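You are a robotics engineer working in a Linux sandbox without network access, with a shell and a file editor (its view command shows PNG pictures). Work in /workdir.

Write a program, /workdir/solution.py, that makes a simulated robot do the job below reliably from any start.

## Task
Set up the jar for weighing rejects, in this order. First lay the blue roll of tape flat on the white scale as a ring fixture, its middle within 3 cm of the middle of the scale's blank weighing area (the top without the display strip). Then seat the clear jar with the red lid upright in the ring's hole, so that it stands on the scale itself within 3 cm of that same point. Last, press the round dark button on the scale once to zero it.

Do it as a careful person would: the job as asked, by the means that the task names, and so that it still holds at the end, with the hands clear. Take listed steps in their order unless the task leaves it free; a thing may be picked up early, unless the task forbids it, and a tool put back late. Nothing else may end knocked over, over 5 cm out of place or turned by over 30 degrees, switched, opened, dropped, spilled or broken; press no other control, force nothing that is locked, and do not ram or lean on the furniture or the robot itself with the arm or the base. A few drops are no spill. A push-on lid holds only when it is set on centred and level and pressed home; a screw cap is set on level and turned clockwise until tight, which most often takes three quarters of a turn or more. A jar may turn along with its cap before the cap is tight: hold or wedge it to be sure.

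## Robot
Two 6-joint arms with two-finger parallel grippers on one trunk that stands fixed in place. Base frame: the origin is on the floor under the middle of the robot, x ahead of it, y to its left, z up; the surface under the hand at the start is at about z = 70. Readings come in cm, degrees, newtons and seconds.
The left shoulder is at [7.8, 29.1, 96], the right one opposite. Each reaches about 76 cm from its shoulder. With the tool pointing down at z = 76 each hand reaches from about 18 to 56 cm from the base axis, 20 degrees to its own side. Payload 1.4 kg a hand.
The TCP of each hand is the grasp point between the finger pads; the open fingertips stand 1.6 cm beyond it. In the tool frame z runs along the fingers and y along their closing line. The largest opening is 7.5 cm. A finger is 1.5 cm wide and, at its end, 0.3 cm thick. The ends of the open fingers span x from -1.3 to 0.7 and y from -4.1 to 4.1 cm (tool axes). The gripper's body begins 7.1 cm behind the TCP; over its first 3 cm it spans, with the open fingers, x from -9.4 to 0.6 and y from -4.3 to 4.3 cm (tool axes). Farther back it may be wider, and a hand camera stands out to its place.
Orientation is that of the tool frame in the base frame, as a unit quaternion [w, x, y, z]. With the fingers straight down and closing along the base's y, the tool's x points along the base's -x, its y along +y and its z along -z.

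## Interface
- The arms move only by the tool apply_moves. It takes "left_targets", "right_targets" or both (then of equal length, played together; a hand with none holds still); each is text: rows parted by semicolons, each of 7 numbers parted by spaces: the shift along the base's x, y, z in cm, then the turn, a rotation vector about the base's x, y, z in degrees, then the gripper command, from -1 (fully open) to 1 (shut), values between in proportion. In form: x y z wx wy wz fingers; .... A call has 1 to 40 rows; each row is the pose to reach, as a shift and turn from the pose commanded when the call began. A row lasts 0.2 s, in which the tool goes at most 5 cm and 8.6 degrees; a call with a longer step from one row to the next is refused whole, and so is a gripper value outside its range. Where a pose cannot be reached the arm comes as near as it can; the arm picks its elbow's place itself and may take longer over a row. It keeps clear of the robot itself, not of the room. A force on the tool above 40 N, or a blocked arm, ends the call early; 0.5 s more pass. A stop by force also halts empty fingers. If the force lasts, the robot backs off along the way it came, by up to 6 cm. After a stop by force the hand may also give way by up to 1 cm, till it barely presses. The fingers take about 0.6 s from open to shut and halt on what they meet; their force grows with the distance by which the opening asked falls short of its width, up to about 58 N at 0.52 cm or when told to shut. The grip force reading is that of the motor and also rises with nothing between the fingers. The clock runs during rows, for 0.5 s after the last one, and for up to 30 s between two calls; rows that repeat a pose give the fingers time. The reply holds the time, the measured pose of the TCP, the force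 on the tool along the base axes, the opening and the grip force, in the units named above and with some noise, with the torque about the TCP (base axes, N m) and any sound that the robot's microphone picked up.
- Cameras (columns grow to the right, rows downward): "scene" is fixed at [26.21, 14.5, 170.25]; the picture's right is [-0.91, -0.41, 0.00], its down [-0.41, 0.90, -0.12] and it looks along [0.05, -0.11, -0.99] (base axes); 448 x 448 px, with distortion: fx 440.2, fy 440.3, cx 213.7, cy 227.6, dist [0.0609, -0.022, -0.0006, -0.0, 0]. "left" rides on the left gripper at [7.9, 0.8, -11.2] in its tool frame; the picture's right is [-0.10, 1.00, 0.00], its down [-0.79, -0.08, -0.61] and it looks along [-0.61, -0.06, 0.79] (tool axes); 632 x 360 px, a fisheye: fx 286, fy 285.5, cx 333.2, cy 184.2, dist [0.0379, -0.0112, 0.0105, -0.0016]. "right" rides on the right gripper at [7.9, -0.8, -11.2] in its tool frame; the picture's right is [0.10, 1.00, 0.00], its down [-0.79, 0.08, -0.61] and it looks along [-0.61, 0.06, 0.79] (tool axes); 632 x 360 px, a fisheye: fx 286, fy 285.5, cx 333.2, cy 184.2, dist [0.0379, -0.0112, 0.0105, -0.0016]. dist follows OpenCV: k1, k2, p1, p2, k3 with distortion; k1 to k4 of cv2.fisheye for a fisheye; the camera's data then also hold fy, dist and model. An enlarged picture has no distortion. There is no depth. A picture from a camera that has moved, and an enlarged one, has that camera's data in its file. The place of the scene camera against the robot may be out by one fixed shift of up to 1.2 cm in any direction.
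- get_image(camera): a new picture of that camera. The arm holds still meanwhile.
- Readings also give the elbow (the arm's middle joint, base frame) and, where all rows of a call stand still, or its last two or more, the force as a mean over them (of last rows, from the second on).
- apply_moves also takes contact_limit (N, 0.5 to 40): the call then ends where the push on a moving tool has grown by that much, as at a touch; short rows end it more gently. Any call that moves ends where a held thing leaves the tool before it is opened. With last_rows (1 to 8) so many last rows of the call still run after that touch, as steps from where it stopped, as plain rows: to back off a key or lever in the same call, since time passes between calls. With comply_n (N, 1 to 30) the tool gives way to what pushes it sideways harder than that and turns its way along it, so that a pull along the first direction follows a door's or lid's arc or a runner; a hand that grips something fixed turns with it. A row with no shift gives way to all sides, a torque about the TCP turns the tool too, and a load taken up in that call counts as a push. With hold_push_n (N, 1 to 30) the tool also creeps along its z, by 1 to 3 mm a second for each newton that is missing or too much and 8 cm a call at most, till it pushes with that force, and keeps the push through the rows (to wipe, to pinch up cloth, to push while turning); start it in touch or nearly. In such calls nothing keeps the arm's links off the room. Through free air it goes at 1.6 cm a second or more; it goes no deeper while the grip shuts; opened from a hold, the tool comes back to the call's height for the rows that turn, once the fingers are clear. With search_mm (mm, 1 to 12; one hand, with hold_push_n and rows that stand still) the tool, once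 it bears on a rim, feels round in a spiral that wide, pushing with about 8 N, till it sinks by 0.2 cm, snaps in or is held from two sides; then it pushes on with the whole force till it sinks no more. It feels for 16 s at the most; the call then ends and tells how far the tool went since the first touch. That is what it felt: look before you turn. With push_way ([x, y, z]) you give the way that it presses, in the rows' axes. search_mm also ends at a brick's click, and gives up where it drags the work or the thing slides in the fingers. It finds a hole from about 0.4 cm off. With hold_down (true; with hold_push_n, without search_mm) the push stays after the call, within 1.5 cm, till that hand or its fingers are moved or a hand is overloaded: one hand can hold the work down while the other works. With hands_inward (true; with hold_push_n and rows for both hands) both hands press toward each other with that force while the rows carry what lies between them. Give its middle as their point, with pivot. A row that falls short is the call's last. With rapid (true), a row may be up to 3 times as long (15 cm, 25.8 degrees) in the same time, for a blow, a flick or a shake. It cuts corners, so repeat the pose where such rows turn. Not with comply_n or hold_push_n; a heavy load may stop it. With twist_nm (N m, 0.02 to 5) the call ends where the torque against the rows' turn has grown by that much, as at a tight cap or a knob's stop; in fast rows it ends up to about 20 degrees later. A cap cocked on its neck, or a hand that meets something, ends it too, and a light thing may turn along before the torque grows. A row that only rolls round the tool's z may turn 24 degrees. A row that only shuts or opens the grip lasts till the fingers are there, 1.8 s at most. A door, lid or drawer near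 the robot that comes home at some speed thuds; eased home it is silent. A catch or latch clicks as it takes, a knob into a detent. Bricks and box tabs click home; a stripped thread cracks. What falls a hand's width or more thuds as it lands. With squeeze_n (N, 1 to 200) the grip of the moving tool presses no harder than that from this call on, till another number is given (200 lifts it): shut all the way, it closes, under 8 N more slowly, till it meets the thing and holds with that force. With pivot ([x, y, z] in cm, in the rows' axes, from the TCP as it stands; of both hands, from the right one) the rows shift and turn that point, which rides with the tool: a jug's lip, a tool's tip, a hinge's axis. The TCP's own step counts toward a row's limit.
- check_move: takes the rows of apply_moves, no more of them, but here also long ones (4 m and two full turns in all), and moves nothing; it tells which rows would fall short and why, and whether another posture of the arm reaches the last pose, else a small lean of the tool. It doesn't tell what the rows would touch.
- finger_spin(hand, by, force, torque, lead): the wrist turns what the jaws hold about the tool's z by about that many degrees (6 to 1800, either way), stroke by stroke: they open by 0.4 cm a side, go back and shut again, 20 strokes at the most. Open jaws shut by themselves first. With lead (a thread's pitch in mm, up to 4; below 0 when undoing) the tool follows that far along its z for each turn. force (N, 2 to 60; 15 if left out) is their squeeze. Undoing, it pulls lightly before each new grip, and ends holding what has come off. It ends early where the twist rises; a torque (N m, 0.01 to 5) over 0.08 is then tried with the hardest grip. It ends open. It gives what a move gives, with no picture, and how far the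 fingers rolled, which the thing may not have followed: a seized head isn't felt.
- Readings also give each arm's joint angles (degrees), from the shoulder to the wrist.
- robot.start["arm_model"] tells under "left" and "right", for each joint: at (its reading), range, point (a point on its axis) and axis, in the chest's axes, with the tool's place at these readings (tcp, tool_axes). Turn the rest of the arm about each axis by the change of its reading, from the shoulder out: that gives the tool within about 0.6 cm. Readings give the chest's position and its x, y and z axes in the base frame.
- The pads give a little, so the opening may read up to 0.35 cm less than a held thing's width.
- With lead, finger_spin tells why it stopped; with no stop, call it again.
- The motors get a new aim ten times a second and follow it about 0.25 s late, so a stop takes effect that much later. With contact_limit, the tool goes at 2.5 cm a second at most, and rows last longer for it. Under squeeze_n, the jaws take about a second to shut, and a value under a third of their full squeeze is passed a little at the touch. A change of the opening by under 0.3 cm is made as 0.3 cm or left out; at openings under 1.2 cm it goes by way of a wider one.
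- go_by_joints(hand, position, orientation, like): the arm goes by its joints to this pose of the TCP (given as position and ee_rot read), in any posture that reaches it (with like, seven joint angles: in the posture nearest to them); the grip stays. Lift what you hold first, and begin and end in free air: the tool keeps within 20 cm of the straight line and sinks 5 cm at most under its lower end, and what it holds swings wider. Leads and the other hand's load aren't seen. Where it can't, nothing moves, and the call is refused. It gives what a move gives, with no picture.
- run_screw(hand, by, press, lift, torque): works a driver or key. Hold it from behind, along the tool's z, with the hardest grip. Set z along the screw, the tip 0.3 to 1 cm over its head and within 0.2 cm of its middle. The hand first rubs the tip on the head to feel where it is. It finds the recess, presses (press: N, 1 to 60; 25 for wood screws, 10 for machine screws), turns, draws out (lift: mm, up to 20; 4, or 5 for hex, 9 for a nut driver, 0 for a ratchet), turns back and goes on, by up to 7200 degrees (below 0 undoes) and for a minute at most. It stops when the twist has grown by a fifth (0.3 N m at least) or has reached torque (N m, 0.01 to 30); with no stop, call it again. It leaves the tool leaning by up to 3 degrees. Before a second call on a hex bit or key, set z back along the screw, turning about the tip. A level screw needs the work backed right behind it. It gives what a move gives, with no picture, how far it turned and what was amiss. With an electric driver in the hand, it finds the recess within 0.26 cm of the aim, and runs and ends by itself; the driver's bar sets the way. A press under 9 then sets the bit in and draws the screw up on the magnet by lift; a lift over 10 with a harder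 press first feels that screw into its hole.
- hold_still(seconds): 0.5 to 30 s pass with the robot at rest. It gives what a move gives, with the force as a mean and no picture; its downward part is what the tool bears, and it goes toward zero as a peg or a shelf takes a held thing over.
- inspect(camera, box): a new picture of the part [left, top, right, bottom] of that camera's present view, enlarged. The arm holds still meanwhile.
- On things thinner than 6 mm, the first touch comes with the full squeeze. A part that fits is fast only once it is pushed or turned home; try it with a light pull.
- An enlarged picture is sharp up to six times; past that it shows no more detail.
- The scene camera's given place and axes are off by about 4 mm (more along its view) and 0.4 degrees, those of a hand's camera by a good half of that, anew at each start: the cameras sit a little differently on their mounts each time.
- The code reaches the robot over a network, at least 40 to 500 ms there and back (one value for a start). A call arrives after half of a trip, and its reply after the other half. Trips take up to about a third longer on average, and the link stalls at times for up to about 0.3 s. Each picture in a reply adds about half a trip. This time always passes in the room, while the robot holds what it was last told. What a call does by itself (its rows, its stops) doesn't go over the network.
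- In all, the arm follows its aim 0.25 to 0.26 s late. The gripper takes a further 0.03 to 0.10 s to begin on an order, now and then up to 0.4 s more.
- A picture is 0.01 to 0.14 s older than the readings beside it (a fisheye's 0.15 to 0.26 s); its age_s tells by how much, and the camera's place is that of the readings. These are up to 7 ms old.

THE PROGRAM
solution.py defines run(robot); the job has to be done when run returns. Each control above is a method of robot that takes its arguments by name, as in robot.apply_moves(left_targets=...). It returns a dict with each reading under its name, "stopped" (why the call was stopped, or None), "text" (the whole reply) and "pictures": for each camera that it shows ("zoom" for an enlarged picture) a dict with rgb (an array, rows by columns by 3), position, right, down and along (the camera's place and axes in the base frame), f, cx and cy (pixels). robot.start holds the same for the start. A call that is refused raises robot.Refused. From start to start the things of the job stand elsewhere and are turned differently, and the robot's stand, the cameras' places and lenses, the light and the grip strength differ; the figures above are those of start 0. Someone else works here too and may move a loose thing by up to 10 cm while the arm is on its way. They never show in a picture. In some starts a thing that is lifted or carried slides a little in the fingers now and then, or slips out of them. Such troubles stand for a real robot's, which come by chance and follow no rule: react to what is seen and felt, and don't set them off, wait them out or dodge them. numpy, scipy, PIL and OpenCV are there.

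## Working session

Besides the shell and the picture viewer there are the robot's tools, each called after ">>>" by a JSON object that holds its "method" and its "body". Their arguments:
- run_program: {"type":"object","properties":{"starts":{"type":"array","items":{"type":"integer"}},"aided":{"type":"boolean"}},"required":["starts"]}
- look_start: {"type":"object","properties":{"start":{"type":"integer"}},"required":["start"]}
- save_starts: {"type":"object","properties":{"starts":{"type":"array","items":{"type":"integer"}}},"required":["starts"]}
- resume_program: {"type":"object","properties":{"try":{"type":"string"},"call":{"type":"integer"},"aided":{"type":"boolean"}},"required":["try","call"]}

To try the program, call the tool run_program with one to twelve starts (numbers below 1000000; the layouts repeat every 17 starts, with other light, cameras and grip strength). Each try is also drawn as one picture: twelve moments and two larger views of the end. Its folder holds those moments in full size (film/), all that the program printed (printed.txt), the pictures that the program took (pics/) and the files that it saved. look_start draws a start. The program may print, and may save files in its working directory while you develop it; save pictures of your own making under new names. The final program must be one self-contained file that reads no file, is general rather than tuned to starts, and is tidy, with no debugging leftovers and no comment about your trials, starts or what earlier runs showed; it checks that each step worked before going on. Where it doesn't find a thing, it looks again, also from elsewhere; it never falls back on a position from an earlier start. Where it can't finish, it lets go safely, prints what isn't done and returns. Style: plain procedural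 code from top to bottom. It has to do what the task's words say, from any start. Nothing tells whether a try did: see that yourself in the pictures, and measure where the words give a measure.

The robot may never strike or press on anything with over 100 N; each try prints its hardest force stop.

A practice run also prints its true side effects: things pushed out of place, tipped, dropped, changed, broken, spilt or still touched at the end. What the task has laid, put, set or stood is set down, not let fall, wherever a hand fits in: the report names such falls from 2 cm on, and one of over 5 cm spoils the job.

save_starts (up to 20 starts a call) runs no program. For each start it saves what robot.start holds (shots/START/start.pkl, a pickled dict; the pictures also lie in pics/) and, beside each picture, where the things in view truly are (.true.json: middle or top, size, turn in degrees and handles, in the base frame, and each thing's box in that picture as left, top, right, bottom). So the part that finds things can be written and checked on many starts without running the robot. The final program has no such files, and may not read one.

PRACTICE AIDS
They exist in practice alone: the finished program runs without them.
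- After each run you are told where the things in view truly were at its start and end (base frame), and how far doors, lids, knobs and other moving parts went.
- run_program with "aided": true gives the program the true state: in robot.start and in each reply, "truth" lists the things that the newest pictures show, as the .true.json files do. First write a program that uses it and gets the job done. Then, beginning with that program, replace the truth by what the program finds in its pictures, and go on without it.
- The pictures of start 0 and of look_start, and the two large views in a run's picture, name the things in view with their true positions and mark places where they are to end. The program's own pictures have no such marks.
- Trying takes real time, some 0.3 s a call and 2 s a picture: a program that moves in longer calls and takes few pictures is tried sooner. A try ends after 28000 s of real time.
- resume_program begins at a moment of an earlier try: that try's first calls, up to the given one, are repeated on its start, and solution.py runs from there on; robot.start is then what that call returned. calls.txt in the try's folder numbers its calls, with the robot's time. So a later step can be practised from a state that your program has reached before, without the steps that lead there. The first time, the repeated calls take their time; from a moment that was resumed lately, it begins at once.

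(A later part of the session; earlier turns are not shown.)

```bash
cd /workdir && cat dev/act.py dev/wrap.py dev/show.py dev/mont.py
```

```text
HANDS = ("left", "right")
DOWN = np.diag([-1.0, 1.0, -1.0])
PARK = {"left": np.array([31.0, 32.0, 95.0]), "right": np.array([31.0, -32.0, 95.0])}
FULL_OPENING, TIP = 7.5, 1.6
TIP_MARKS = np.array([[0.34, -4.0, TIP], [0.34, 4.0, TIP]])
GRIP_HEIGHT = {"ring": 2.1, "jar": 6.2}
PAD_OFFSET = {"ring": 0.6, "jar": 0.3}
GRIP_OPENING = {"ring": 4.6, "jar": FULL_OPENING}
GRIP_WIDTH = {"ring": RING_R - HOLE_R, "jar": 2 * JAR_R}
HEIGHT = {"ring": RING_H, "jar": JAR_H}


def arm_turn(s, hand):
    """The turn from the arm's own plane to the base frame."""
    return turn([0, 0, bearing(s, hand, np.array(s["reading"][hand + "_position"]))])[:2, :2]


def tilt_at(s, hand, position):
    """How the hand truly tilts against its readings at a position; the tilt swings round with the arm."""
    return turn([0, 0, bearing(s, hand, position)])[:2, :2] @ s["tilt"][hand]


def tool(s, hand):
    """The hand's position and its orientation, corrected by the tilt seen in its pictures."""
    position = np.array(s["reading"][hand + "_position"], float)
    w, *xyz = s["reading"][hand + "_ee_rot"]
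    return position, turn([*tilt_at(s, hand, position), 0]) @ Rotation.from_quat([*xyz, w]).as_matrix()


def facing(yaw, lean=0.0):
    """Fingers down, turned by yaw about the vertical and leaning outward by lean."""
    return turn([0, 0, yaw]) @ turn([0, -lean, 0]) @ DOWN


def send(s, hand, rows, **options):
    text = "; ".join(" ".join(f"{v:.3f}" for v in (*row, s["grip"][hand])) for row in rows)
    s["reading"] = s["robot"].apply_moves(**{hand + "_targets": text}, **options)
    return s["reading"]["stopped"]


def move(s, hand, position, rotation=None, step=3.0, **options):
    """One straight move. Gives the reason for an early stop, or None."""
    here, now = tool(s, hand)
    spin = np.zeros(3)
    if rotation is not None:
        change = turn([*-tilt_at(s, hand, position), 0]) @ rotation @ now.T @ turn([*tilt_at(s, hand, here), 0])
        spin = Rotation.from_matrix(change).as_rotvec(degrees=True)
    way = np.r_[position - here, spin]
    count = int(np.clip(np.ceil(max(np.linalg.norm(way[:3]) / step, np.linalg.norm(spin) / 6)), 1, 38))
    return send(s, hand, [way * min(k / count, 1) for k in range(1, count + 2)], **options)


def settle(s, hand, position, rotation, within, step=3.0):
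    """Come to rest over a place. Small errors of height are left: the joints' friction makes reversals coarse."""
    goal = np.array(position)
    for _ in range(4):
        if move(s, hand, goal, rotation, step):
            return False
        here = tool(s, hand)[0]
        miss = np.linalg.norm(here[:2] - position[:2])
        if miss < within and abs(here[2] - position[2]) < 0.5 + within:
            return True
        goal[2] = here[2] - 0.05 if abs(here[2] - position[2]) < 0.5 else position[2]
    return miss < within + 0.4


def set_fingers(s, hand, opening, **options):
    s["grip"][hand] = 1 - 2 * opening / FULL_OPENING
    send(s, hand, np.zeros((4, 6)), **options)
    return s["reading"][hand + "_opening"]


def arm_pose(model, angles):
    rot, shift, points, axes = np.eye(3), np.zeros(3), [], []
    steps = turn(np.array(model["axis"]) * (angles - model["at"])[:, None])
    for point, axis, step in zip(np.array(model["point"]), model["axis"], steps):
        points.append(rot @ point + shift)
        axes.append(rot @ axis)
        shift, rot = shift + rot @ (point - step @ point), rot @ step
    return rot @ model["tcp"] + shift, rot @ np.array(model["tool_axes"]).T, np.array(points), np.array(axes)


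def strain(s, hand, position, rotation):
    """How near its joint limits the arm comes at this pose: 0 at ease, large out of reach."""
    model = s["arms"][hand]
    angles, (low, high) = np.array(model["at"], float), np.array(model["range"]).T
    goal, rotation = position - s["reading"]["chest position"], turn([*-tilt_at(s, hand, position), 0]) @ rotation
    for _ in range(20):
        tcp, axes_now, points, axes = arm_pose(model, angles)
        error = np.r_[goal - tcp, 15 * Rotation.from_matrix(rotation @ axes_now.T).as_rotvec()]
        if np.linalg.norm(error) < 0.1:
            room = np.minimum(angles - low, high - angles)
            return np.sum(np.maximum(np.array([10, 10, 0, 38, 12, 15, 20]) - room, 0))
        jacobian = np.r_[np.cross(axes, tcp - points).T, 15 * axes.T]
        change = np.degrees(jacobian.T @ np.linalg.solve(jacobian @ jacobian.T + np.eye(6), error))
        angles = np.clip(angles + np.clip(change, -25, 25), low, high)
    return 500.0


def bearing(s, hand, position):
    """Direction from the hand's shoulder to a position, in degrees."""
    x, y = position[:2] - s["arms"][hand]["point"][0][:2]
    return np.degrees(np.arctan2(y, x))


def in_scale_axes(scale, xy):
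    return (xy - scale[:2]) @ turn([0, 0, scale[3]])[:2, :2]


def crowding(things, position, rotation, opening):
    """How far the hand at this pose comes within a safe distance of the things."""
    half = opening / 2 + 0.4
    hull = [[0, side * half, z] for side in (-1, 1) for z in (TIP, 0)]
    hull += [[x, side * (half + 1.2), -3.5] for side in (-1, 1) for x in (0.6, -3.5)]
    hull += [[x, y, -7.1] for x in (0.6, -4.4, -9.4) for y in (-5.5, 0, 5.5)] + [[7.9, 0, -9.0], [10.0, 0, -10.0]]
    points = position + np.array(hull) @ rotation.T
    total = 0.0
    for name, place in things.items():
        if name == "scale":
            aside = np.max(np.abs(in_scale_axes(place, points[:, :2])) - SCALE_HALF, axis=1)
            above = points[:, 2] - place[2] - SCALE_H + 1.5
        else:
            aside = np.linalg.norm(points[:, :2] - place[:2], axis=1) - (RING_R if name == "ring" else JAR_R)
            above = points[:, 2] - place[2] - HEIGHT[name]
        total += max(0.0, 1.5 - np.min(np.maximum(aside, above)))
    return total


def find_tip(view, guess):
    """The pixel of a fingertip near the guess, or None if it does not stand out."""
    offsets = np.arange(-16, 16.1, 0.5)
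    window = guess + np.stack(np.meshgrid(offsets, offsets), -1)
    patch = cv2.GaussianBlur(sample(view["rgb"].max(axis=2).astype(np.float32), window), (0, 0), 1)
    black, around = np.percentile(patch[-12:], 10), np.percentile(patch[:40], 30)
    if around < 2 * black:
        return None
    count, labels = cv2.connectedComponents((patch < (black + around) / 2).astype(np.uint8))
    finger = labels == np.argmax(np.bincount(labels[-1], minlength=count + 1)[1:]) + 1
    top = np.argmax(finger.any(axis=1))
    if not 2 < top < len(offsets) - 12 or finger[top + 8].sum() > 26:
        return None
    return window[top:top + 8][finger[top:top + 8]].mean(axis=0)


def measure_mount(view, position, rotation):
    """How far the hand's camera sits from its given place (tool axes), from the open fingertips."""
    marks = position + TIP_MARKS @ rotation.T
    tips = [find_tip(view, pixel) for pixel in project(view, marks)]
    if any(tip is None for tip in tips):
        return None
    fit = least_squares(lambda shift: np.r_[(project(view, marks - rotation @ shift) - tips).ravel(), 1.5 * shift], np.zeros(3))
    return fit.x if fit.cost < 3 else None


def look(s, camera):
    """A new view, with what is known of that camera's errors taken out."""
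    view = make_view(s["robot"].get_image(camera=camera)["pictures"][camera])
    view["camera"], view["pivot"] = camera, view["position"]
    if camera in HANDS:
        position, rotation = tool(s, camera)
        view = tilted({**view, "pivot": position}, tilt_at(s, camera, position), position)
        if s["reading"][camera + "_opening"] > FULL_OPENING - 0.05:
            mount = measure_mount(view, position, rotation)
            s["mounts"][camera] += [] if mount is None else [mount]
        if s["mounts"][camera]:
            view["position"] = view["position"] + rotation @ np.median(s["mounts"][camera], axis=0)
    return view


def over_scale(scale, place, margin=0.0):
    return scale is not None and np.all(np.abs(in_scale_axes(scale, place[:2])) < SCALE_HALF + margin)


def face_scale(view, scale):
    """The scale's place, turned so that its display and button lie where the picture shows them."""
    def darkness(place):
        spots = np.vstack([BUTTON + 0.6 * circle(8), DISPLAY + box_outline(DISPLAY_HALF - 0.4, 0, 0.6)[0]])
        pixels = project(view, placed(np.c_[spots, np.full(len(spots), SCALE_H)], place))[None]
        hidden = sample(np.maximum(view["dark"], np.maximum(view["blue"], view["red"])), pixels, 1.0) > 0.5
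        return np.mean(np.where(hidden, 0.75, np.minimum(sample(view["shade"]["grey"], pixels), 0.9)))
    return min(scale, scale + [0, 0, 0, 180], key=darkness)


def locate(s, view, names):
    """Places of the scale and the named things, as far as the view shows them. Also learns a hand's tilt."""
    camera, pivot, known = view["camera"], view["pivot"], s["things"].get("scale")
    rough = {"scale": spot_scale(view, known)}
    scale = known if rough["scale"] is None else rough["scale"]
    for name in names:
        rough[name] = spot_round(view, name, TABLE_Z + SCALE_H)
        if rough[name] is not None and not over_scale(scale, rough[name]):
            rough[name] = spot_round(view, name, TABLE_Z)
    rough = {name: place for name, place in rough.items() if place is not None}
    if camera in HANDS and s["levelled"][camera]:
        steep = 2.0 * (view["position"][2] - TABLE_Z)
        rough = {name: place for name, place in rough.items()
                 if np.linalg.norm(place[:2] - view["position"][:2]) < steep}
    while rough:
        if camera == "scene":
            slack = (0.01, 1.0)
        elif not s["levelled"][camera]:
            slack = (4.0, 0.4)
        else:
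            slack = (0.7 if "scale" in rough or "ring" in rough else 0.01, 0.4)
        found, tilt, share = refine(view, rough, pivot, slack)
        worst = min(share, key=share.get)
        if share[worst] < 0.25:
            del rough[worst]
            continue
        view.update(tilted(view, tilt, pivot))
        if "scale" in found and known is None:
            found["scale"] = face_scale(view, found["scale"])
        if camera in HANDS:
            s["tilt"][camera] = s["tilt"][camera] + arm_turn(s, camera).T @ tilt
            s["levelled"][camera] |= share.get("scale", 0) > 0.5
        note(camera, 'tilt', s["tilt"].get(camera), {n: (p, round(float(share[n]), 2)) for n, p in found.items()})
        return found
    note(camera, 'nothing')
    return {}


def held_pose(s, view, name, foot):
    """Where the foot of a held thing is, and how the thing is tilted; None if it does not show."""
    top = foot + [0, 0, HEIGHT[name]]
    found, tilt, share = refine(view, {name: np.r_[foot, 0.0]}, top, (4.0, 2.0))
    foot2 = top + turn([*-tilt, 0]) @ (found[name][:3] - top)
    note('held', name, 'top shift', found[name][:3] - foot, 'foot shift', foot2 - foot, 'tilt', -tilt, share)
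    return (foot2, -tilt) if share[name] > 0.3 else None


def park(s, hand):
    """Lift the hand clear and take it to its side of the table, open."""
    here = tool(s, hand)[0]
    if here[2] < TABLE_Z + 14:
        move(s, hand, np.r_[here[:2], TABLE_Z + 15])
    s["grip"][hand] = -1.0
    if np.linalg.norm(here - PARK[hand]) > 2:
        move(s, hand, PARK[hand], facing(0), step=4.0)


def survey(s):
    """Find all three things with the hands out of the way."""
    for hand in HANDS:
        park(s, hand)
    things = {}
    for camera in ("scene", *HANDS):
        found = locate(s, look(s, camera), ("ring", "jar"))
        things = {**found, **things}
        s["things"].update(things)
    return things


def grip_point(name, foot, rotation, side):
    """Where the TCP is when it holds a thing whose foot is at the given place."""
    return foot[:3] + [0, 0, GRIP_HEIGHT[name]] + rotation @ [PAD_OFFSET[name], side * (RING_R + HOLE_R) / 2, 0]


def best_turn(s, hand, name, foot, lean, side):
    """The easiest way to face a thing at this place: (cost, rotation)."""
    others = {n: p for n, p in s["things"].items() if n != name and np.linalg.norm(p[:2] - foot[:2]) > 4}
    choices = []
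    for twist in range(-90, 91, 15):
        rotation = facing(bearing(s, hand, foot) + twist, lean)
        point = grip_point(name, foot, rotation, side)
        cost = sum(strain(s, hand, point + [0, 0, rise], rotation) for rise in (0, 8))
        cost += 40 * crowding(others, point, rotation, GRIP_OPENING[name]) + 0.1 * abs(twist)
        choices.append((cost, rotation))
    return min(choices, key=lambda choice: choice[0])


def plan_carry(s, name, foot, goal):
    """The hand, its lean, the side to hold and its rotation for taking a thing to the goal."""
    choices = []
    for hand in HANDS:
        for lean in (0, 10, 20):
            for side in (-1, 1) if name == "ring" else (0,):
                cost, rotation = best_turn(s, hand, name, foot, lean, side)
                if cost < 500:
                    cost += best_turn(s, hand, name, goal, lean, side)[0] + 1.2 * lean
                    choices.append((cost, hand, lean, side, rotation))
    note('plan', name, sorted([(round(float(c[0])), *c[1:4]) for c in choices]))
    return min(choices, key=lambda choice: choice[0])[1:] if choices else None


def pick(s, hand, name, rotation, side):
    """Home in on the thing with the hand's camera and grip it. Gives its foot in tool axes, or None."""
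    foot = s["things"][name]
    s["grip"][hand] = -1.0
    clear = HEIGHT[name] + TIP - GRIP_HEIGHT[name]
    for rise, within in ((clear + 7, 1.5), (clear + 3.0, 0.6), (clear + 1.6, 0.3)):
        settle(s, hand, grip_point(name, foot, rotation, side) + [0, 0, rise], rotation, within)
        s["grip"][hand] = 1 - 2 * GRIP_OPENING[name] / FULL_OPENING
        seen = locate(s, look(s, hand), ("ring", "jar")).get(name)
        if seen is None:
            return None
        s["things"][name] = seen
        if np.linalg.norm(seen[:2] - foot[:2]) > 3:
            return None
        foot = seen
    point = grip_point(name, foot, rotation, side)
    settle(s, hand, point + [0, 0, clear + 0.6], rotation, 0.2)
    for rise in (clear / 2, 0):
        if move(s, hand, point + [0, 0, rise], rotation, step=0.6, contact_limit=12):
            note('touched')
    look(s, hand)
    note('before grip', tool(s, hand)[0] - point)
    width = set_fingers(s, hand, 0, squeeze_n=30)
    if abs(width - GRIP_WIDTH[name]) > 0.7:
        set_fingers(s, hand, GRIP_OPENING[name])
        return None
    position, rotation = tool(s, hand)
    held_pose(s, look(s, hand), name, foot[:3])
    aside = side * (RING_R + HOLE_R) / 2
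    offset = rotation.T @ (foot[:3] - position)
    return np.array([offset[0], -aside, offset[2]])


def goal_for(s, name, seen):
    if name == "jar":
        return seen["ring"][:3] if "ring" in seen else None
    return np.r_[on_scale(seen["scale"], PAN), seen["scale"][2] + SCALE_H] if "scale" in seen else None


def carry(s, name):
    goal = goal_for(s, name, s["things"])
    choice = plan_carry(s, name, s["things"][name], goal)
    if choice is None:
        return False
    hand, lean, side, rotation = choice
    offset = pick(s, hand, name, rotation, side)
    if offset is None:
        return False
    clear = 0 if name == "ring" else RING_H
    lift = TABLE_Z + SCALE_H + clear + 2.5
    here = tool(s, hand)[0]
    if move(s, hand, np.r_[here[:2], lift + GRIP_HEIGHT[name]], rotation, step=1.5):
        return False
    position, rot = tool(s, hand)
    held_pose(s, look(s, hand), name, position + rot @ offset)
    rotation = best_turn(s, hand, name, goal, lean, side)[1]
    for rise, within in ((clear + 2.5, 1.0), (clear + 1.5, 0.3)):
        if not settle(s, hand, goal + [0, 0, rise] - rotation @ offset, rotation, within, step=2.0):
            return False
        view = look(s, hand)
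        seen = locate(s, view, ("ring",) if name == "jar" else ())
        position, rot = tool(s, hand)
        held_pose(s, view, name, position + rot @ offset)
        if goal_for(s, name, seen) is not None:
            goal = goal_for(s, name, seen)
    settle(s, hand, goal + [0, 0, clear + 0.7] - rotation @ offset, rotation, 0.2)
    look(s, hand)
    for rise in ((1.2, 0.4, -0.4) if name == "jar" else (-0.4,)):
        if move(s, hand, goal + [0, 0, rise] - rotation @ offset, rotation, step=0.5, contact_limit=8):
            note('touched')
    position, rot = tool(s, hand)
    note('down', position + rot @ offset - goal)
    look(s, hand)
    set_fingers(s, hand, GRIP_OPENING[name])
    move(s, hand, position + [0, 0, HEIGHT[name] + TIP - GRIP_HEIGHT[name] + 2.5], rotation, step=1.5)
    locate(s, look(s, hand), ("ring", "jar"))
    return True


def zoom_display(s):
    view = look(s, "scene")
    scale = s["things"]["scale"]
    u, v = project(view, np.r_[on_scale(scale, DISPLAY), scale[2] + SCALE_H])[0]
    return s["robot"].inspect(camera="scene", box=[int(u - 38), int(v - 38), int(u + 38), int(v + 38)])


def press(s):
    scale = s["things"]["scale"]
    point = np.r_[on_scale(scale, BUTTON), scale[2] + SCALE_H + BUTTON_H + TIP]
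    others = {n: p for n, p in s["things"].items() if n != "scale"}
    choices = []
    for hand in HANDS:
        for twist in range(-90, 91, 15):
            rotation = facing(bearing(s, hand, point) + twist)
            cost = sum(strain(s, hand, point + [0, 0, rise], rotation) for rise in (0, 10))
            choices.append((cost + 40 * crowding(others, point, rotation, 0) + 0.1 * abs(twist), hand, rotation))
    cost, hand, rotation = min(choices, key=lambda choice: choice[0])
    note('press', cost, hand)
    s["grip"][hand] = 1.0
    for rise, within in ((11, 1.5), (4.5, 0.6), (2.2, 0.3)):
        settle(s, hand, point + [0, 0, rise], rotation, within)
        scale = locate(s, look(s, hand), ("ring",)).get("scale", scale)
        point = np.r_[on_scale(scale, BUTTON), scale[2] + SCALE_H + BUTTON_H + TIP]
    settle(s, hand, point + [0, 0, 1.0], rotation, 0.2)
    move(s, hand, point + [0, 0, -1.2], rotation, step=0.6)
    note('press', tool(s, hand)[0] - point)
    look(s, hand)
    for depth in range(2):
        send(s, hand, [[0, 0, -0.5, 0, 0, 0]] * 3)
        note('press', tool(s, hand)[0] - point)
        look(s, hand)
    move(s, hand, point + [0, 0, 11], rotation)
    park(s, hand)


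def run(robot):
    s = {"robot": robot, "reading": robot.start, "arms": robot.start["arm_model"], "things": {},
         "grip": dict.fromkeys(HANDS, -1.0), "tilt": {hand: np.zeros(2) for hand in HANDS},
         "levelled": dict.fromkeys(HANDS, False), "mounts": {hand: [] for hand in HANDS}}
    for _ in range(6):
        things = survey(s)
        if len(things) < 3:
            break
        pan = on_scale(things["scale"], PAN)
        if np.linalg.norm(things["ring"][:2] - pan) > 2:
            carry(s, "ring")
        elif np.linalg.norm(things["jar"][:2] - things["ring"][:2]) > 1.2:
            carry(s, "jar")
        else:
            press(s)
            zoom_display(s)
            return
    print("not done")


import pickle as _pickle
np.set_printoptions(precision=2, suppress=True, linewidth=220, legacy='1.25')
def note(*a): print('   *', *[str(x).replace('array','') for x in a])
class _Log:
    def __init__(self, robot):
        self.r = robot; self.start = robot.start; self.Refused = robot.Refused; self.log = [('start', {}, robot.start)]
    def __getattr__(self, name):
        f = getattr(self.r, name)
        def call(**kw):
            r = f(**kw); self.log.append((name, kw, r)); n = len(self.log) - 1
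            if name == 'apply_moves':
                h = 'left' if 'left_targets' in kw else 'right'
                rows = kw[h + '_targets'].split(';')
                print(n, 't%.1f' % r['time'], h[0], len(rows), 'by', np.array(rows[-1].split(), float), {k: v for k, v in kw.items() if 'targets' not in k} or '', '->', np.array(r[h + '_position']), 'F', r[h + '_wrist_force'], 'op', r[h + '_opening'], r[h + '_gripper_force'], r['stopped'] or '', [(k, v) for k, v in r.items() if 'sound' in k or 'heard' in k] or '')
            else:
                tr = [(t['name'][-4:], t['centre'], t['tilt']) for t in r.get('truth', []) if t['name'] in ('masking tape', 'reject jar')] + [('btn', t['now']) for t in r.get('truth', []) if 'tare' in t['name']]
                print(n, name, kw, tr or '')
            return r
        return call
_run = run
def run(robot):
    w = _Log(robot)
    try: _run(w)
    finally:
        for n, kw, r in w.log:
            for p in r.get('pictures', {}).values(): p['rgb'] = cv2.imencode('.png', p['rgb'])[1]
        _pickle.dump(w.log, open('log.pkl', 'wb'))
        print(' ' * 3000)
import sys, pickle, cv2, numpy as np, glob
sys.path.insert(0,'dev')
from mont import mont
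def load(run):
    d=glob.glob(f'runs/{int(run):03d}_*')[0]
    L=pickle.load(open(d+'/log.pkl','rb'))
    for n,kw,r in L:
        for p in r.get('pictures',{}).values(): p['rgb']=cv2.imdecode(p['rgb'],1)
    return L
if __name__=='__main__':
    L=load(sys.argv[1]); ims=[]
    for a in sys.argv[3:]:
        im=list(L[int(a)][2]['pictures'].values())[0]['rgb'][:,:,::-1].copy()
        cv2.putText(im,a,(4,18),0,0.6,(0,255,0),2); ims.append(im)
    mont(ims,'pics/m1.png',int(sys.argv[2]),h=360)
import sys, cv2, numpy as np
def mont(files, out, cols=2, h=None):
    ims=[cv2.imread(f) if isinstance(f,str) else f for f in files]
    if h: ims=[cv2.resize(i,(int(i.shape[1]*h/i.shape[0]),h),interpolation=cv2.INTER_AREA) for i in ims]
    H=max(i.shape[0] for i in ims); W=max(i.shape[1] for i in ims)
    rows=(len(ims)+cols-1)//cols
    m=np.zeros((rows*H,cols*W,3),np.uint8)
    for k,i in enumerate(ims):
        i=i.copy()
        if isinstance(files[k],str): cv2.putText(i,files[k].split('/')[-1][:-4],(3,14),0,0.5,(0,255,0),1)
        m[k//cols*H:k//cols*H+i.shape[0],k%cols*W:k%cols*W+i.shape[1]]=i
    cv2.imwrite(out,m)
if __name__=='__main__':
    mont(sys.argv[3:],sys.argv[1],int(sys.argv[2]))
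```

```bash
cd /workdir && ls runs/007_start5 runs/007_start5/film && cut -c1-260 runs/007_start5/printed.txt | sed 's/ *$//' | head -150
```

```text
runs/007_start5:
calls.txt
film
film.png
log.pkl
pics
printed.txt
solution.py

runs/007_start5/film:
00_0s.png
01_9s.png
02_16s.png
03_30s.png
04_36s.png
05_42s.png
06_55s.png
07_61s.png
08_70s.png
09_81s.png
10_87s.png
11_91s.png
1 t1.8 l 6 by [-5.16 15.91  0.28 -0.23  0.57  0.   -1.  ]  -> [30.89 32.08 94.97] F [4.1, 0.1, 0.8] op 7.5 0.0
2 t3.8 r 7 by [ -0.4  -20.82  -2.29  -0.57   0.23  -0.12  -1.  ]  -> [ 31.07 -32.25  94.94] F [2.8, 0.5, 0.4] op 7.5 0.1
3 get_image {'camera': 'scene'} [('tape', [34.3, -31.6, 71.2], 0), (' jar', [30.7, 25.3, 74.4], 0), ('btn', -0.0)]
   * scene tilt None {'scale': (([44.6 ,  2.37, 69.7 , -0.35]), 1.0), 'ring': (([ 33.69, -31.27,  69.7 ,   0.  ]), 0.92), 'jar': (([30.36, 25.82, 69.7 ,  0.  ]), 0.98)}
4 get_image {'camera': 'left'} [('tape', [34.3, -31.6, 71.2], 0), (' jar', [30.7, 25.3, 74.4], 0), ('btn', -0.0)]
   * left tilt [1.06 2.42] {'scale': (([45.13,  1.73, 69.76, -0.  ]), 0.78), 'ring': (([ 34.36, -32.27,  69.76,   0.  ]), 0.56), 'jar': (([30.74, 25.35, 69.76,  0.  ]), 0.9)}
5 get_image {'camera': 'right'} [('tape', [34.3, -31.6, 71.2], 0), (' jar', [30.7, 25.3, 74.4], 0), ('btn', -0.0)]
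   * right tilt [0.86 2.5 ] {'scale': (([45.86,  1.41, 70.04, -1.  ]), 0.85), 'ring': (([ 34.52, -32.  ,  70.04,   0.  ]), 1.0)}
   * plan ring [(4, 'right', 0, -1), (4, 'right', 0, 1), (12, 'right', 10, -1), (12, 'right', 10, 1), (28, 'right', 20, -1), (28, 'right', 20, 1)]
6 t7.9 r 6 by [  1.8   -3.68 -14.14  -1.12  -2.98  -2.49  -1.  ]  -> [ 33.16 -35.77  81.19] F [-0.1, 1.0, 1.7] op 7.5 0.0
7 get_image {'camera': 'right'} [('tape', [34.3, -31.6, 71.2], 0), (' jar', [30.7, 25.3, 74.4], 0), ('btn', -0.0)]
   * right tilt [0.93 2.61] {'scale': (([45.91,  1.05, 70.03, -0.84]), 0.72), 'ring': (([ 34.51, -32.22,  70.03,   0.  ]), 0.96)}
8 t9.4 r 3 by [ 0.54 -1.11 -4.06 -0.31  1.11 -0.   -0.23]  -> [ 33.16 -36.7   76.99] F [-3.4, 2.3, 1.5] op 4.6 0.0
9 get_image {'camera': 'right'} [('tape', [34.3, -31.6, 71.2], 0), (' jar', [30.7, 25.3, 74.4], 0), ('btn', -0.0)]
   * right tilt [0.89 2.95] {'ring': (([ 34.44, -32.26,  69.92,   0.  ]), 0.88)}
10 t10.7 r 2 by [ 0.47 -0.23 -1.37 -0.51 -0.95  0.13 -0.23]  -> [ 33.99 -36.98  75.77] F [-0.1, -0.4, 1.8] op 4.6 0.1
11 t11.7 r 2 by [-0.36  0.05 -0.05  0.34  0.63 -0.21 -0.23]  -> [ 33.72 -36.98  75.66] F [0.6, 1.2, 2.6] op 4.6 0.0
12 get_image {'camera': 'right'} [('tape', [34.3, -31.6, 71.2], 0), (' jar', [30.7, 25.3, 74.4], 0), ('btn', -0.0)]
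   * right tilt [0.81 2.98] {'ring': (([ 34.44, -32.22,  69.91,   0.  ]), 0.87)}
13 t12.9 r 2 by [-0.09  0.1  -1.05  0.28  0.13 -0.09 -0.23]  -> [ 33.59 -36.89  74.69] F [-0.3, 0.3, 1.2] op 4.6 0.1
14 t14.3 r 4 by [ 0.04  0.01 -1.68  0.16 -0.1  -0.09 -0.23] {'contact_limit': 12} -> [ 33.67 -36.9   72.97] F [0.3, -0.2, 2.0] op 4.6 0.0
15 t15.5 r 3 by [-0.04  0.02 -0.96  0.16 -0.1  -0.09 -0.23] {'contact_limit': 12} -> [ 33.65 -36.9   72.07] F [-0.6, 0.4, 2.1] op 4.6 0.0
16 get_image {'camera': 'right'} [('tape', [34.3, -31.6, 71.2], 0), (' jar', [30.7, 25.3, 74.4], 0), ('btn', -0.0)]
   * before grip [ 0.02 -0.02  0.06]
17 t18.2 r 4 by [0. 0. 0. 0. 0. 0. 1.] {'squeeze_n': 30} -> [ 33.67 -36.86  72.04] F [1.3, 0.1, 2.4] op 1.96 27.4
18 get_image {'camera': 'right'} [('tape', [34.5, -31.7, 71.3], 0), (' jar', [30.7, 25.3, 74.4], 0), ('btn', -0.0)]
   * held ring top shift [ 0.19 -0.12  0.03] foot shift [ 0.19 -0.11  0.03] tilt [0.18 0.01] {'ring': 0.6944444444444444}
19 t19.8 r 4 by [ 0.    0.    4.36 -0.3  -0.09  0.01  1.  ]  -> [ 33.   -36.72  75.55] F [1.3, 0.0, -3.1] op 1.96 26.7
20 get_image {'camera': 'right'} [('tape', [33.8, -31.6, 74.7], 1), (' jar', [30.7, 25.3, 74.4], 0), ('btn', -0.0)]
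   * held ring top shift [ 0.25 -0.11 -0.03] foot shift [ 0.2  -0.09 -0.04] tilt [0.48 1.14] {'ring': 0.7013888888888888}
21 t24.6 r 20 by [12.33 34.47  0.61  2.15 -1.32 -3.63  1.  ]  -> [45.75 -2.55 76.8 ] F [-6.1, -4.1, -0.9] op 1.96 27.3
22 get_image {'camera': 'right'} [('tape', [47.3, 0.7, 75.6], 1), (' jar', [30.7, 25.3, 74.4], 0), ('btn', -0.0)]
   * right tilt [0.8  3.27] {'scale': (([46.3 ,  3.26, 70.21, -1.05]), 0.26)}
   * held ring top shift [ 0.15 -0.08 -0.  ] foot shift [ 0.19 -0.1   0.  ] tilt [-0.53 -0.81] {'ring': 0.6805555555555556}
23 t26.1 r 3 by [ 1.27  1.16 -1.13  0.62  0.68  0.14  1.  ]  -> [47.21 -1.53 75.57] F [-10.9, -7.1, 1.3] op 1.96 27.2
24 get_image {'camera': 'right'} [('tape', [48.7, 1.7, 74.5], 1), (' jar', [30.7, 25.3, 74.4], 0), ('btn', -0.0)]
   * right tilt [0.7  3.69] {'scale': (([46.5 ,  3.65, 70.6 , -1.01]), 0.3)}
   * held ring top shift [0.26 0.02 0.12] foot shift [ 0.27 -0.01  0.12] tilt [-0.65 -0.1 ] {'ring': 0.6597222222222222}
25 t27.3 r 2 by [ 0.02  0.54 -0.31  0.93 -0.17  0.14  1.  ]  -> [47.15 -1.15 75.23] F [-3.7, -2.7, -1.1] op 1.96 26.7
26 get_image {'camera': 'right'} [('tape', [48.5, 2.0, 74.0], 0), (' jar', [30.7, 25.3, 74.4], 0), ('btn', -0.0)]
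27 t28.7 r 4 by [ 0.08  0.16 -1.07  0.24 -0.13  0.01  1.  ] {'contact_limit': 8} -> [47.24 -1.12 74.74] F [0.8, 0.6, -1.0] op 1.96 26.8 stopped in row 4 (right hand): the force on the tool changed by as much as was asked; the commanded pose now lies on the row
   * touched
   * down [ 0.02 -0.15  0.15]
28 get_image {'camera': 'right'} [('tape', [48.6, 2.0, 73.5], 1), (' jar', [30.7, 25.3, 74.4], 0), ('btn', -0.0)]
29 t30.5 r 4 by [ 0.    0.    0.    0.    0.    0.   -0.23]  -> [47.23 -1.11 74.74] F [0.6, 1.0, -0.8] op 4.56 0.0
30 t32.1 r 5 by [ 0.01 -0.01  4.5   0.36  0.08  0.13 -0.23]  -> [47.09 -1.23 78.71] F [5.2, 2.0, -2.1] op 4.56 0.2
31 get_image {'camera': 'right'} [('tape', [48.6, 2.1, 73.0], 0), (' jar', [30.7, 25.3, 74.4], 0), ('btn', -0.0)]
   * right tilt [0.9  3.97] {'scale': (([44.8 ,  3.43, 70.39, -1.4 ]), 0.38), 'ring': (([48.56,  3.46, 72.19,  0.  ]), 0.86)}
32 t33.5 r 4 by [ 0.    0.    6.29  0.    0.    0.   -0.23]  -> [49.41  0.04 83.41] F [-0.3, 0.5, -5.6] op 4.56 0.1
33 t36.4 r 11 by [-18.41 -32.04  11.59  -6.36   4.11   6.17  -1.  ]  -> [ 29.22 -32.88  96.53] F [5.6, -0.5, 2.5] op 7.46 0.1
34 get_image {'camera': 'scene'} [('tape', [48.6, 2.1, 73.0], 0), (' jar', [30.7, 25.3, 74.4], 0), ('btn', -0.0)]
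   * scene tilt None {'scale': (([44.58,  2.37, 69.75, -0.33]), 0.97), 'ring': (([48.2 ,  2.44, 71.55,  0.  ]), 0.93), 'jar': (([30.34, 25.8 , 69.75,  0.  ]), 0.95)}
35 get_image {'camera': 'left'} [('tape', [48.6, 2.1, 73.0], 0), (' jar', [30.7, 25.3, 74.4], 0), ('btn', -0.0)]
   * left tilt [1.02 2.64] {'scale': (([44.94,  1.75, 69.67,  0.08]), 0.7), 'ring': (([48.56,  1.82, 71.47,  0.  ]), 0.93), 'jar': (([30.63, 25.34, 69.67,  0.  ]), 0.92)}
36 get_image {'camera': 'right'} [('tape', [48.6, 2.1, 73.0], 0), (' jar', [30.7, 25.3, 74.4], 0), ('btn', -0.0)]
   * right tilt [0.67 3.29] {'scale': (([45.59,  1.25, 69.82, -1.21]), 0.72), 'ring': (([49.14,  1.28, 71.62,  0.  ]), 0.98)}
   * plan jar [(8, 'left', 0, 0), (19, 'left', 10, 0), (39, 'left', 20, 0)]
37 t39.5 l 5 by [ -0.75  -6.21  -7.49  -1.85  -2.95 -10.02  -1.  ]  -> [30.3  26.   87.83] F [0.9, -0.3, 1.0] op 7.5 0.1
38 get_image {'camera': 'left'} [('tape', [48.6, 2.1, 73.0], 0), (' jar', [30.7, 25.3, 74.4], 0), ('btn', -0.0)]
   * left tilt [0.95 2.58] {'scale': (([44.98,  1.29, 69.88,  0.05]), 0.54), 'jar': (([30.65, 25.  , 69.88,  0.  ]), 0.9)}
39 t41.0 l 3 by [ 0.05 -0.95 -4.25 -0.04  0.65  0.08 -1.  ]  -> [30.42 24.9  83.7 ] F [-0.5, 0.5, 1.8] op 7.5 0.0
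40 get_image {'camera': 'left'} [('tape', [48.6, 2.1, 73.0], 0), (' jar', [30.7, 25.3, 74.4], 0), ('btn', -0.0)]
   * left tilt [0.79 2.53] {'scale': (([44.97,  1.14, 69.96,  0.24]), 0.51), 'jar': (([30.58, 24.94, 69.96,  0.  ]), 0.95)}
41 t42.3 l 2 by [-0.14  0.09 -1.44  0.08  0.22  0.2  -1.  ]  -> [30.24 24.97 82.19] F [1.5, -0.6, 1.3] op 7.5 0.0
42 get_image {'camera': 'left'} [('tape', [48.6, 2.1, 73.0], 0), (' jar', [30.7, 25.3, 74.4], 0), ('btn', -0.0)]
   * left tilt [0.96 2.54] {'scale': (([45.11,  1.39, 69.96, -0.03]), 0.43), 'jar': (([30.63, 25.03, 69.96,  0.  ]), 0.98)}
43 t43.6 l 2 by [ 0.1   0.12 -0.94 -0.23 -0.22 -0.25 -1.  ]  -> [30.27 25.08 81.2 ] F [-0.6, -0.9, 1.0] op 7.5 0.0
44 t45.5 l 6 by [ 0.07  0.01 -2.79  0.15  0.21 -0.02 -1.  ] {'contact_limit': 12} -> [30.38 25.06 78.35] F [0.2, 0.4, 1.3] op 7.5 0.1
45 t47.2 l 5 by [-0.04  0.03 -2.19 -0.   -0.23 -0.02 -1.  ] {'contact_limit': 12} -> [30.38 25.08 76.08] F [0.1, -0.1, 2.6] op 7.5 0.1
46 get_image {'camera': 'left'} [('tape', [48.6, 2.1, 73.0], 0), (' jar', [30.7, 25.3, 74.4], 0), ('btn', -0.0)]
   * before grip [ 0.04 -0.01 -0.08]
47 t49.3 l 4 by [0. 0. 0. 0. 0. 0. 1.] {'squeeze_n': 30} -> [30.33 25.07 75.98] F [-0.5, 0.9, 2.0] op 6.19 27.1
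48 get_image {'camera': 'left'} [('tape', [48.6, 2.1, 73.0], 0), (' jar', [30.7, 25.3, 74.4], 0), ('btn', -0.0)]
   * held jar top shift [-0.11  0.09 -0.09] foot shift [ 0.34 -0.53 -0.07] tilt [-3.87 -2.78] {'jar': 0.5333333333333333}
49 t51.3 l 6 by [ 0.    0.    7.02  0.   -0.12 -0.02  1.  ]  -> [29.85 25.23 82.46] F [0.7, -0.5, -2.2] op 6.19 27.2
50 get_image {'camera': 'left'} [('tape', [48.6, 2.1, 73.0], 0), (' jar', [30.1, 25.4, 80.8], 1), ('btn', -0.0)]
   * held jar top shift [ 0.04  0.07 -0.09] foot shift [ 0.4  -0.36 -0.07] tilt [-2.65 -2.25] {'jar': 0.48333333333333334}
51 t55.2 l 16 by [ 18.11 -23.     0.12  -1.97   1.09  51.45   1.  ]  -> [48.23  2.35 83.25] F [-8.8, 4.7, -0.9] op 6.19 26.9
52 get_image {'camera': 'left'} [('tape', [48.6, 2.1, 73.0], 0), (' jar', [48.6, 3.3, 81.2], 1), ('btn', -0.0)]
   * left tilt [0.86 3.2 ] {'scale': (([44.68,  1.2 , 70.43, -0.22]), 0.31), 'ring': (([48.36,  1.28, 72.23,  0.  ]), 0.64)}
   * held jar top shift [-0.16 -0.22 -0.08] foot shift [ 0.42  0.31 -0.07] tilt [ 3.33 -3.63] {'jar': 0.6}
53 t56.5 l 2 by [-0.11 -1.28 -0.99 -0.85  0.21  0.35  1.  ]  -> [48.24  1.16 82.42] F [-6.0, 4.7, -0.4] op 6.19 27.0
54 get_image {'camera': 'left'} [('tape', [48.6, 2.1, 73.0], 0), (' jar', [48.6, 2.2, 80.3], 1), ('btn', -0.0)]
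   * left tilt [1.   3.51] {'scale': (([44.7 ,  1.2 , 70.45, -0.43]), 0.32), 'ring': (([48.39,  1.26, 72.25,  0.  ]), 0.63)}
   * held jar top shift [-0.14 -0.16 -0.07] foot shift [ 0.46  0.35 -0.05] tilt [ 3.14 -3.7 ] {'jar': 0.6333333333333333}
55 t57.8 l 2 by [-0.09 -0.12 -0.95 -0.45  0.17 -0.15  1.  ]  -> [48.27  1.07 81.42] F [0.8, 0.2, 0.3] op 6.19 26.6
56 get_image {'camera': 'left'} [('tape', [48.6, 2.1, 73.0], 0), (' jar', [48.6, 2.1, 79.3], 1), ('btn', -0.0)]
57 t59.5 l 5 by [-0.12 -0.03 -1.95 -0.24  0.26 -0.04  1.  ] {'contact_limit': 8} -> [48.16  0.8  79.75] F [-1.2, -0.2, 1.4] op 6.19 26.1
58 t61.1 l 4 by [-0.01  0.24 -1.08  0.27  0.21 -0.03  1.  ] {'contact_limit': 8} -> [47.98  1.08 78.38] F [0.3, -0.4, -0.2] op 6.19 27.1 stopped in row 4 (left hand): the force on the tool changed by as much as was asked; the commanded pose now lies on the row
   * touched
59 t62.1 l 3 by [ 0.17 -0.04 -0.51 -0.03 -0.28 -0.13  1.  ] {'contact_limit': 8} -> [48.04  1.05 78.46] F [-1.5, 1.0, -0.5] op 6.19 26.3 stopped in row 2 (left hand): the force on the tool changed by as much as was asked; the commanded pose now lies on the row
   * touched
   * down [-0.11  0.01  0.19]
60 get_image {'camera': 'left'} [('tape', [48.6, 2.1, 73.0], 0), (' jar', [48.4, 2.0, 76.3], 1), ('btn', -0.0)]
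61 t63.9 l 4 by [ 0.  0.  0.  0.  0.  0. -1.]  -> [47.97  1.06 78.25] F [3.6, -2.6, -0.3] op 7.5 0.0
62 t65.7 l 6 by [ 0.07 -0.01  7.21 -0.01 -0.02 -0.14 -1.  ]  -> [48.12  1.06 85.59] F [-4.3, 3.0, -0.3] op 7.5 0.1
63 get_image {'camera': 'left'} [('tape', [48.6, 2.1, 73.0], 0), (' jar', [48.4, 2.0, 76.2], 0), ('btn', -0.0)]
   * left tilt [0.96 3.76] {'scale': (([44.71,  1.32, 70.5 , -0.6 ]), 0.44), 'ring': (([48.41,  1.37, 72.3 ,  0.  ]), 0.69), 'jar': (([48.28,  1.19, 72.3 ,  0.  ]), 1.0)}
64 t68.8 l 11 by [-17.12  30.94   9.41   4.52  -2.6  -41.83  -1.  ]  -> [31.13 32.06 94.73] F [4.3, -0.6, 1.7] op 7.5 0.0
65 t69.8 r 2 by [ 2.14  0.82 -1.27  3.08 -3.57  0.34 -1.  ]  -> [ 31.05 -32.04  95.26] F [-0.1, -0.6, 1.1] op 7.46 0.1
66 get_image {'camera': 'scene'} [('tape', [48.6, 2.1, 73.0], 0), (' jar', [48.4, 2.0, 76.2], 0), ('btn', -0.0)]
   * scene tilt None {'scale': (([44.57,  2.37, 69.81, -0.35]), 0.98), 'ring': (([48.14,  2.43, 71.61,  0.  ]), 0.78), 'jar': (([47.97,  2.28, 71.61,  0.  ]), 1.0)}
67 get_image {'camera': 'left'} [('tape', [48.6, 2.1, 73.0], 0), (' jar', [48.4, 2.0, 76.2], 0), ('btn', -0.0)]
   * left tilt [1.05 3.34] {'scale': (([44.81,  1.73, 69.64,  0.45]), 0.68), 'ring': (([48.37,  1.85, 71.44,  0.  ]), 0.64), 'jar': (([48.2 ,  1.9 , 71.44,  0.  ]), 0.75)}
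68 get_image {'camera': 'right'} [('tape', [48.6, 2.1, 73.0], 0), (' jar', [48.4, 2.0, 76.2], 0), ('btn', -0.0)]
   * right tilt [0.5  3.04] {'scale': (([45.8 ,  1.37, 69.79, -1.23]), 0.73), 'ring': (([49.39,  1.42, 71.59,  0.  ]), 0.61), 'jar': (([48.96,  0.99, 71.59,  0.  ]), 0.75)}
   * press 0.0 left
69 t74.2 l 14 by [  4.79 -35.13 -10.21  -0.84   0.48 -47.88   1.  ]  -> [35.73 -3.14 84.95] F [-8.1, 8.9, -1.6] op 0.0 25.9
70 get_image {'camera': 'left'} [('tape', [48.6, 2.1, 73.0], 0), (' jar', [48.4, 2.0, 76.2], 0), ('btn', -0.0)]
   * left tilt [1.54 3.25] {'scale': (([44.5 ,  0.9 , 70.1 , -0.21]), 0.74), 'ring': (([48.11,  0.97, 71.9 ,  0.  ]), 0.69)}
71 t75.8 l 4 by [ 0.14 -1.43 -6.65  0.36  0.85 -0.19  1.  ]  -> [35.91 -4.36 78.47] F [-3.4, 5.4, 0.2] op 0.0 26.0
72 get_image {'camera': 'left'} [('tape', [48.6, 2.1, 73.0], 0), (' jar', [48.4, 2.0, 76.2], 0), ('btn', -0.0)]
   * left tilt [1.69 3.26] {'scale': (([44.44,  0.76, 70.25, -0.27]), 0.67), 'ring': (([48.07,  0.84, 72.05,  0.  ]), 0.67)}
73 t77.1 l 2 by [-0.09 -0.34 -2.32 -0.54  0.08  0.45  1.  ]  -> [35.88 -4.87 76.13] F [-3.1, 3.6, 1.4] op 0.0 26.2
74 get_image {'camera': 'left'} [('tape', [48.6, 2.1, 73.0], 0), (' jar', [48.4, 2.0, 76.2], 0), ('btn', -0.0)]
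   * left tilt [1.7  3.28] {'scale': (([44.42,  0.72, 70.29, -0.26]), 0.62), 'ring': (([48.05,  0.8 , 72.09,  0.  ]), 0.69)}
75 t78.3 l 2 by [-0.08  0.13 -1.14 -0.09 -0.02  0.09  1.  ]  -> [36.03 -5.08 75.3 ] F [-0.2, 0.8, 1.3] op 0.0 25.2
76 t79.3 l 2 by [-0.23  0.34 -0.05  0.39  0.52  0.08  1.  ]  -> [35.55 -4.59 74.72] F [0.3, -1.9, 1.0] op 0.0 26.6
77 t80.3 l 2 by [ 0.25 -0.15 -0.05 -0.03 -0.43 -0.05  1.  ]  -> [35.6  -4.62 74.77] F [-3.4, 4.5, 0.7] op 0.0 26.0
78 t81.3 l 2 by [ 0.2  -0.12 -0.05 -0.03 -0.43 -0.05  1.  ]  -> [35.85 -4.85 74.85] F [-3.5, 4.8, 1.0] op 0.0 25.8
79 t82.9 l 5 by [-0.05  0.11 -2.06  0.36  0.15 -0.06  1.  ]  -> [35.9  -4.86 73.86] F [-3.6, 5.3, 4.4] op 0.0 26.0  [('heard', 'click')]
   * press [ 0.1  -0.12 -0.13]
80 get_image {'camera': 'left'} [('tape', [48.6, 2.1, 73.0], 0), (' jar', [48.4, 2.0, 76.2], 0), ('btn', 0.1)]
81 t84.2 l 3 by [ 0.   0.  -0.5  0.   0.   0.   1. ]  -> [35.85 -4.89 73.76] F [-3.9, 4.7, 4.7] op 0.0 26.2
   * press [ 0.05 -0.15 -0.23]
82 get_image {'camera': 'left'} [('tape', [48.6, 2.1, 73.0], 0), (' jar', [48.4, 2.0, 76.2], 0), ('btn', 0.2)]
83 t85.5 l 3 by [ 0.   0.  -0.5  0.   0.   0.   1. ]  -> [35.85 -4.89 73.72] F [-4.7, 5.6, 7.6] op 0.0 25.7
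   * press [ 0.05 -0.15 -0.27]
84 get_image {'camera': 'left'} [('tape', [48.6, 2.1, 73.0], 0), (' jar', [48.4, 2.0, 76.2], 0), ('btn', 0.2)]
85 t87.3 l 5 by [-0.05  0.15 11.27  0.01 -0.07 -0.06  1.  ]  -> [35.65 -4.45 82.15] F [0.7, 1.3, -2.0] op 0.0 25.4
86 t88.3 l 2 by [0.   0.   2.85 0.   0.   0.   1.  ]  -> [35.51 -4.23 84.65] F [-0.3, 0.8, -2.6] op 0.0 26.0
87 t91.1 l 11 by [-4.51 36.23 10.35 -0.29 -1.91 47.83 -1.  ]  -> [31.25 31.79 95.49] F [3.2, -0.6, -0.3] op 7.5 0.1
88 get_image {'camera': 'scene'} [('tape', [48.6, 2.1, 73.0], 0), (' jar', [48.4, 2.0, 76.2], 0), ('btn', -0.0)]
89 inspect {'camera': 'scene', 'box': [174, 174, 250, 250]} [('tape', [48.6, 2.1, 73.0], 0), (' jar', [48.4, 2.0, 76.2], 0), ('btn', -0.0)]
```

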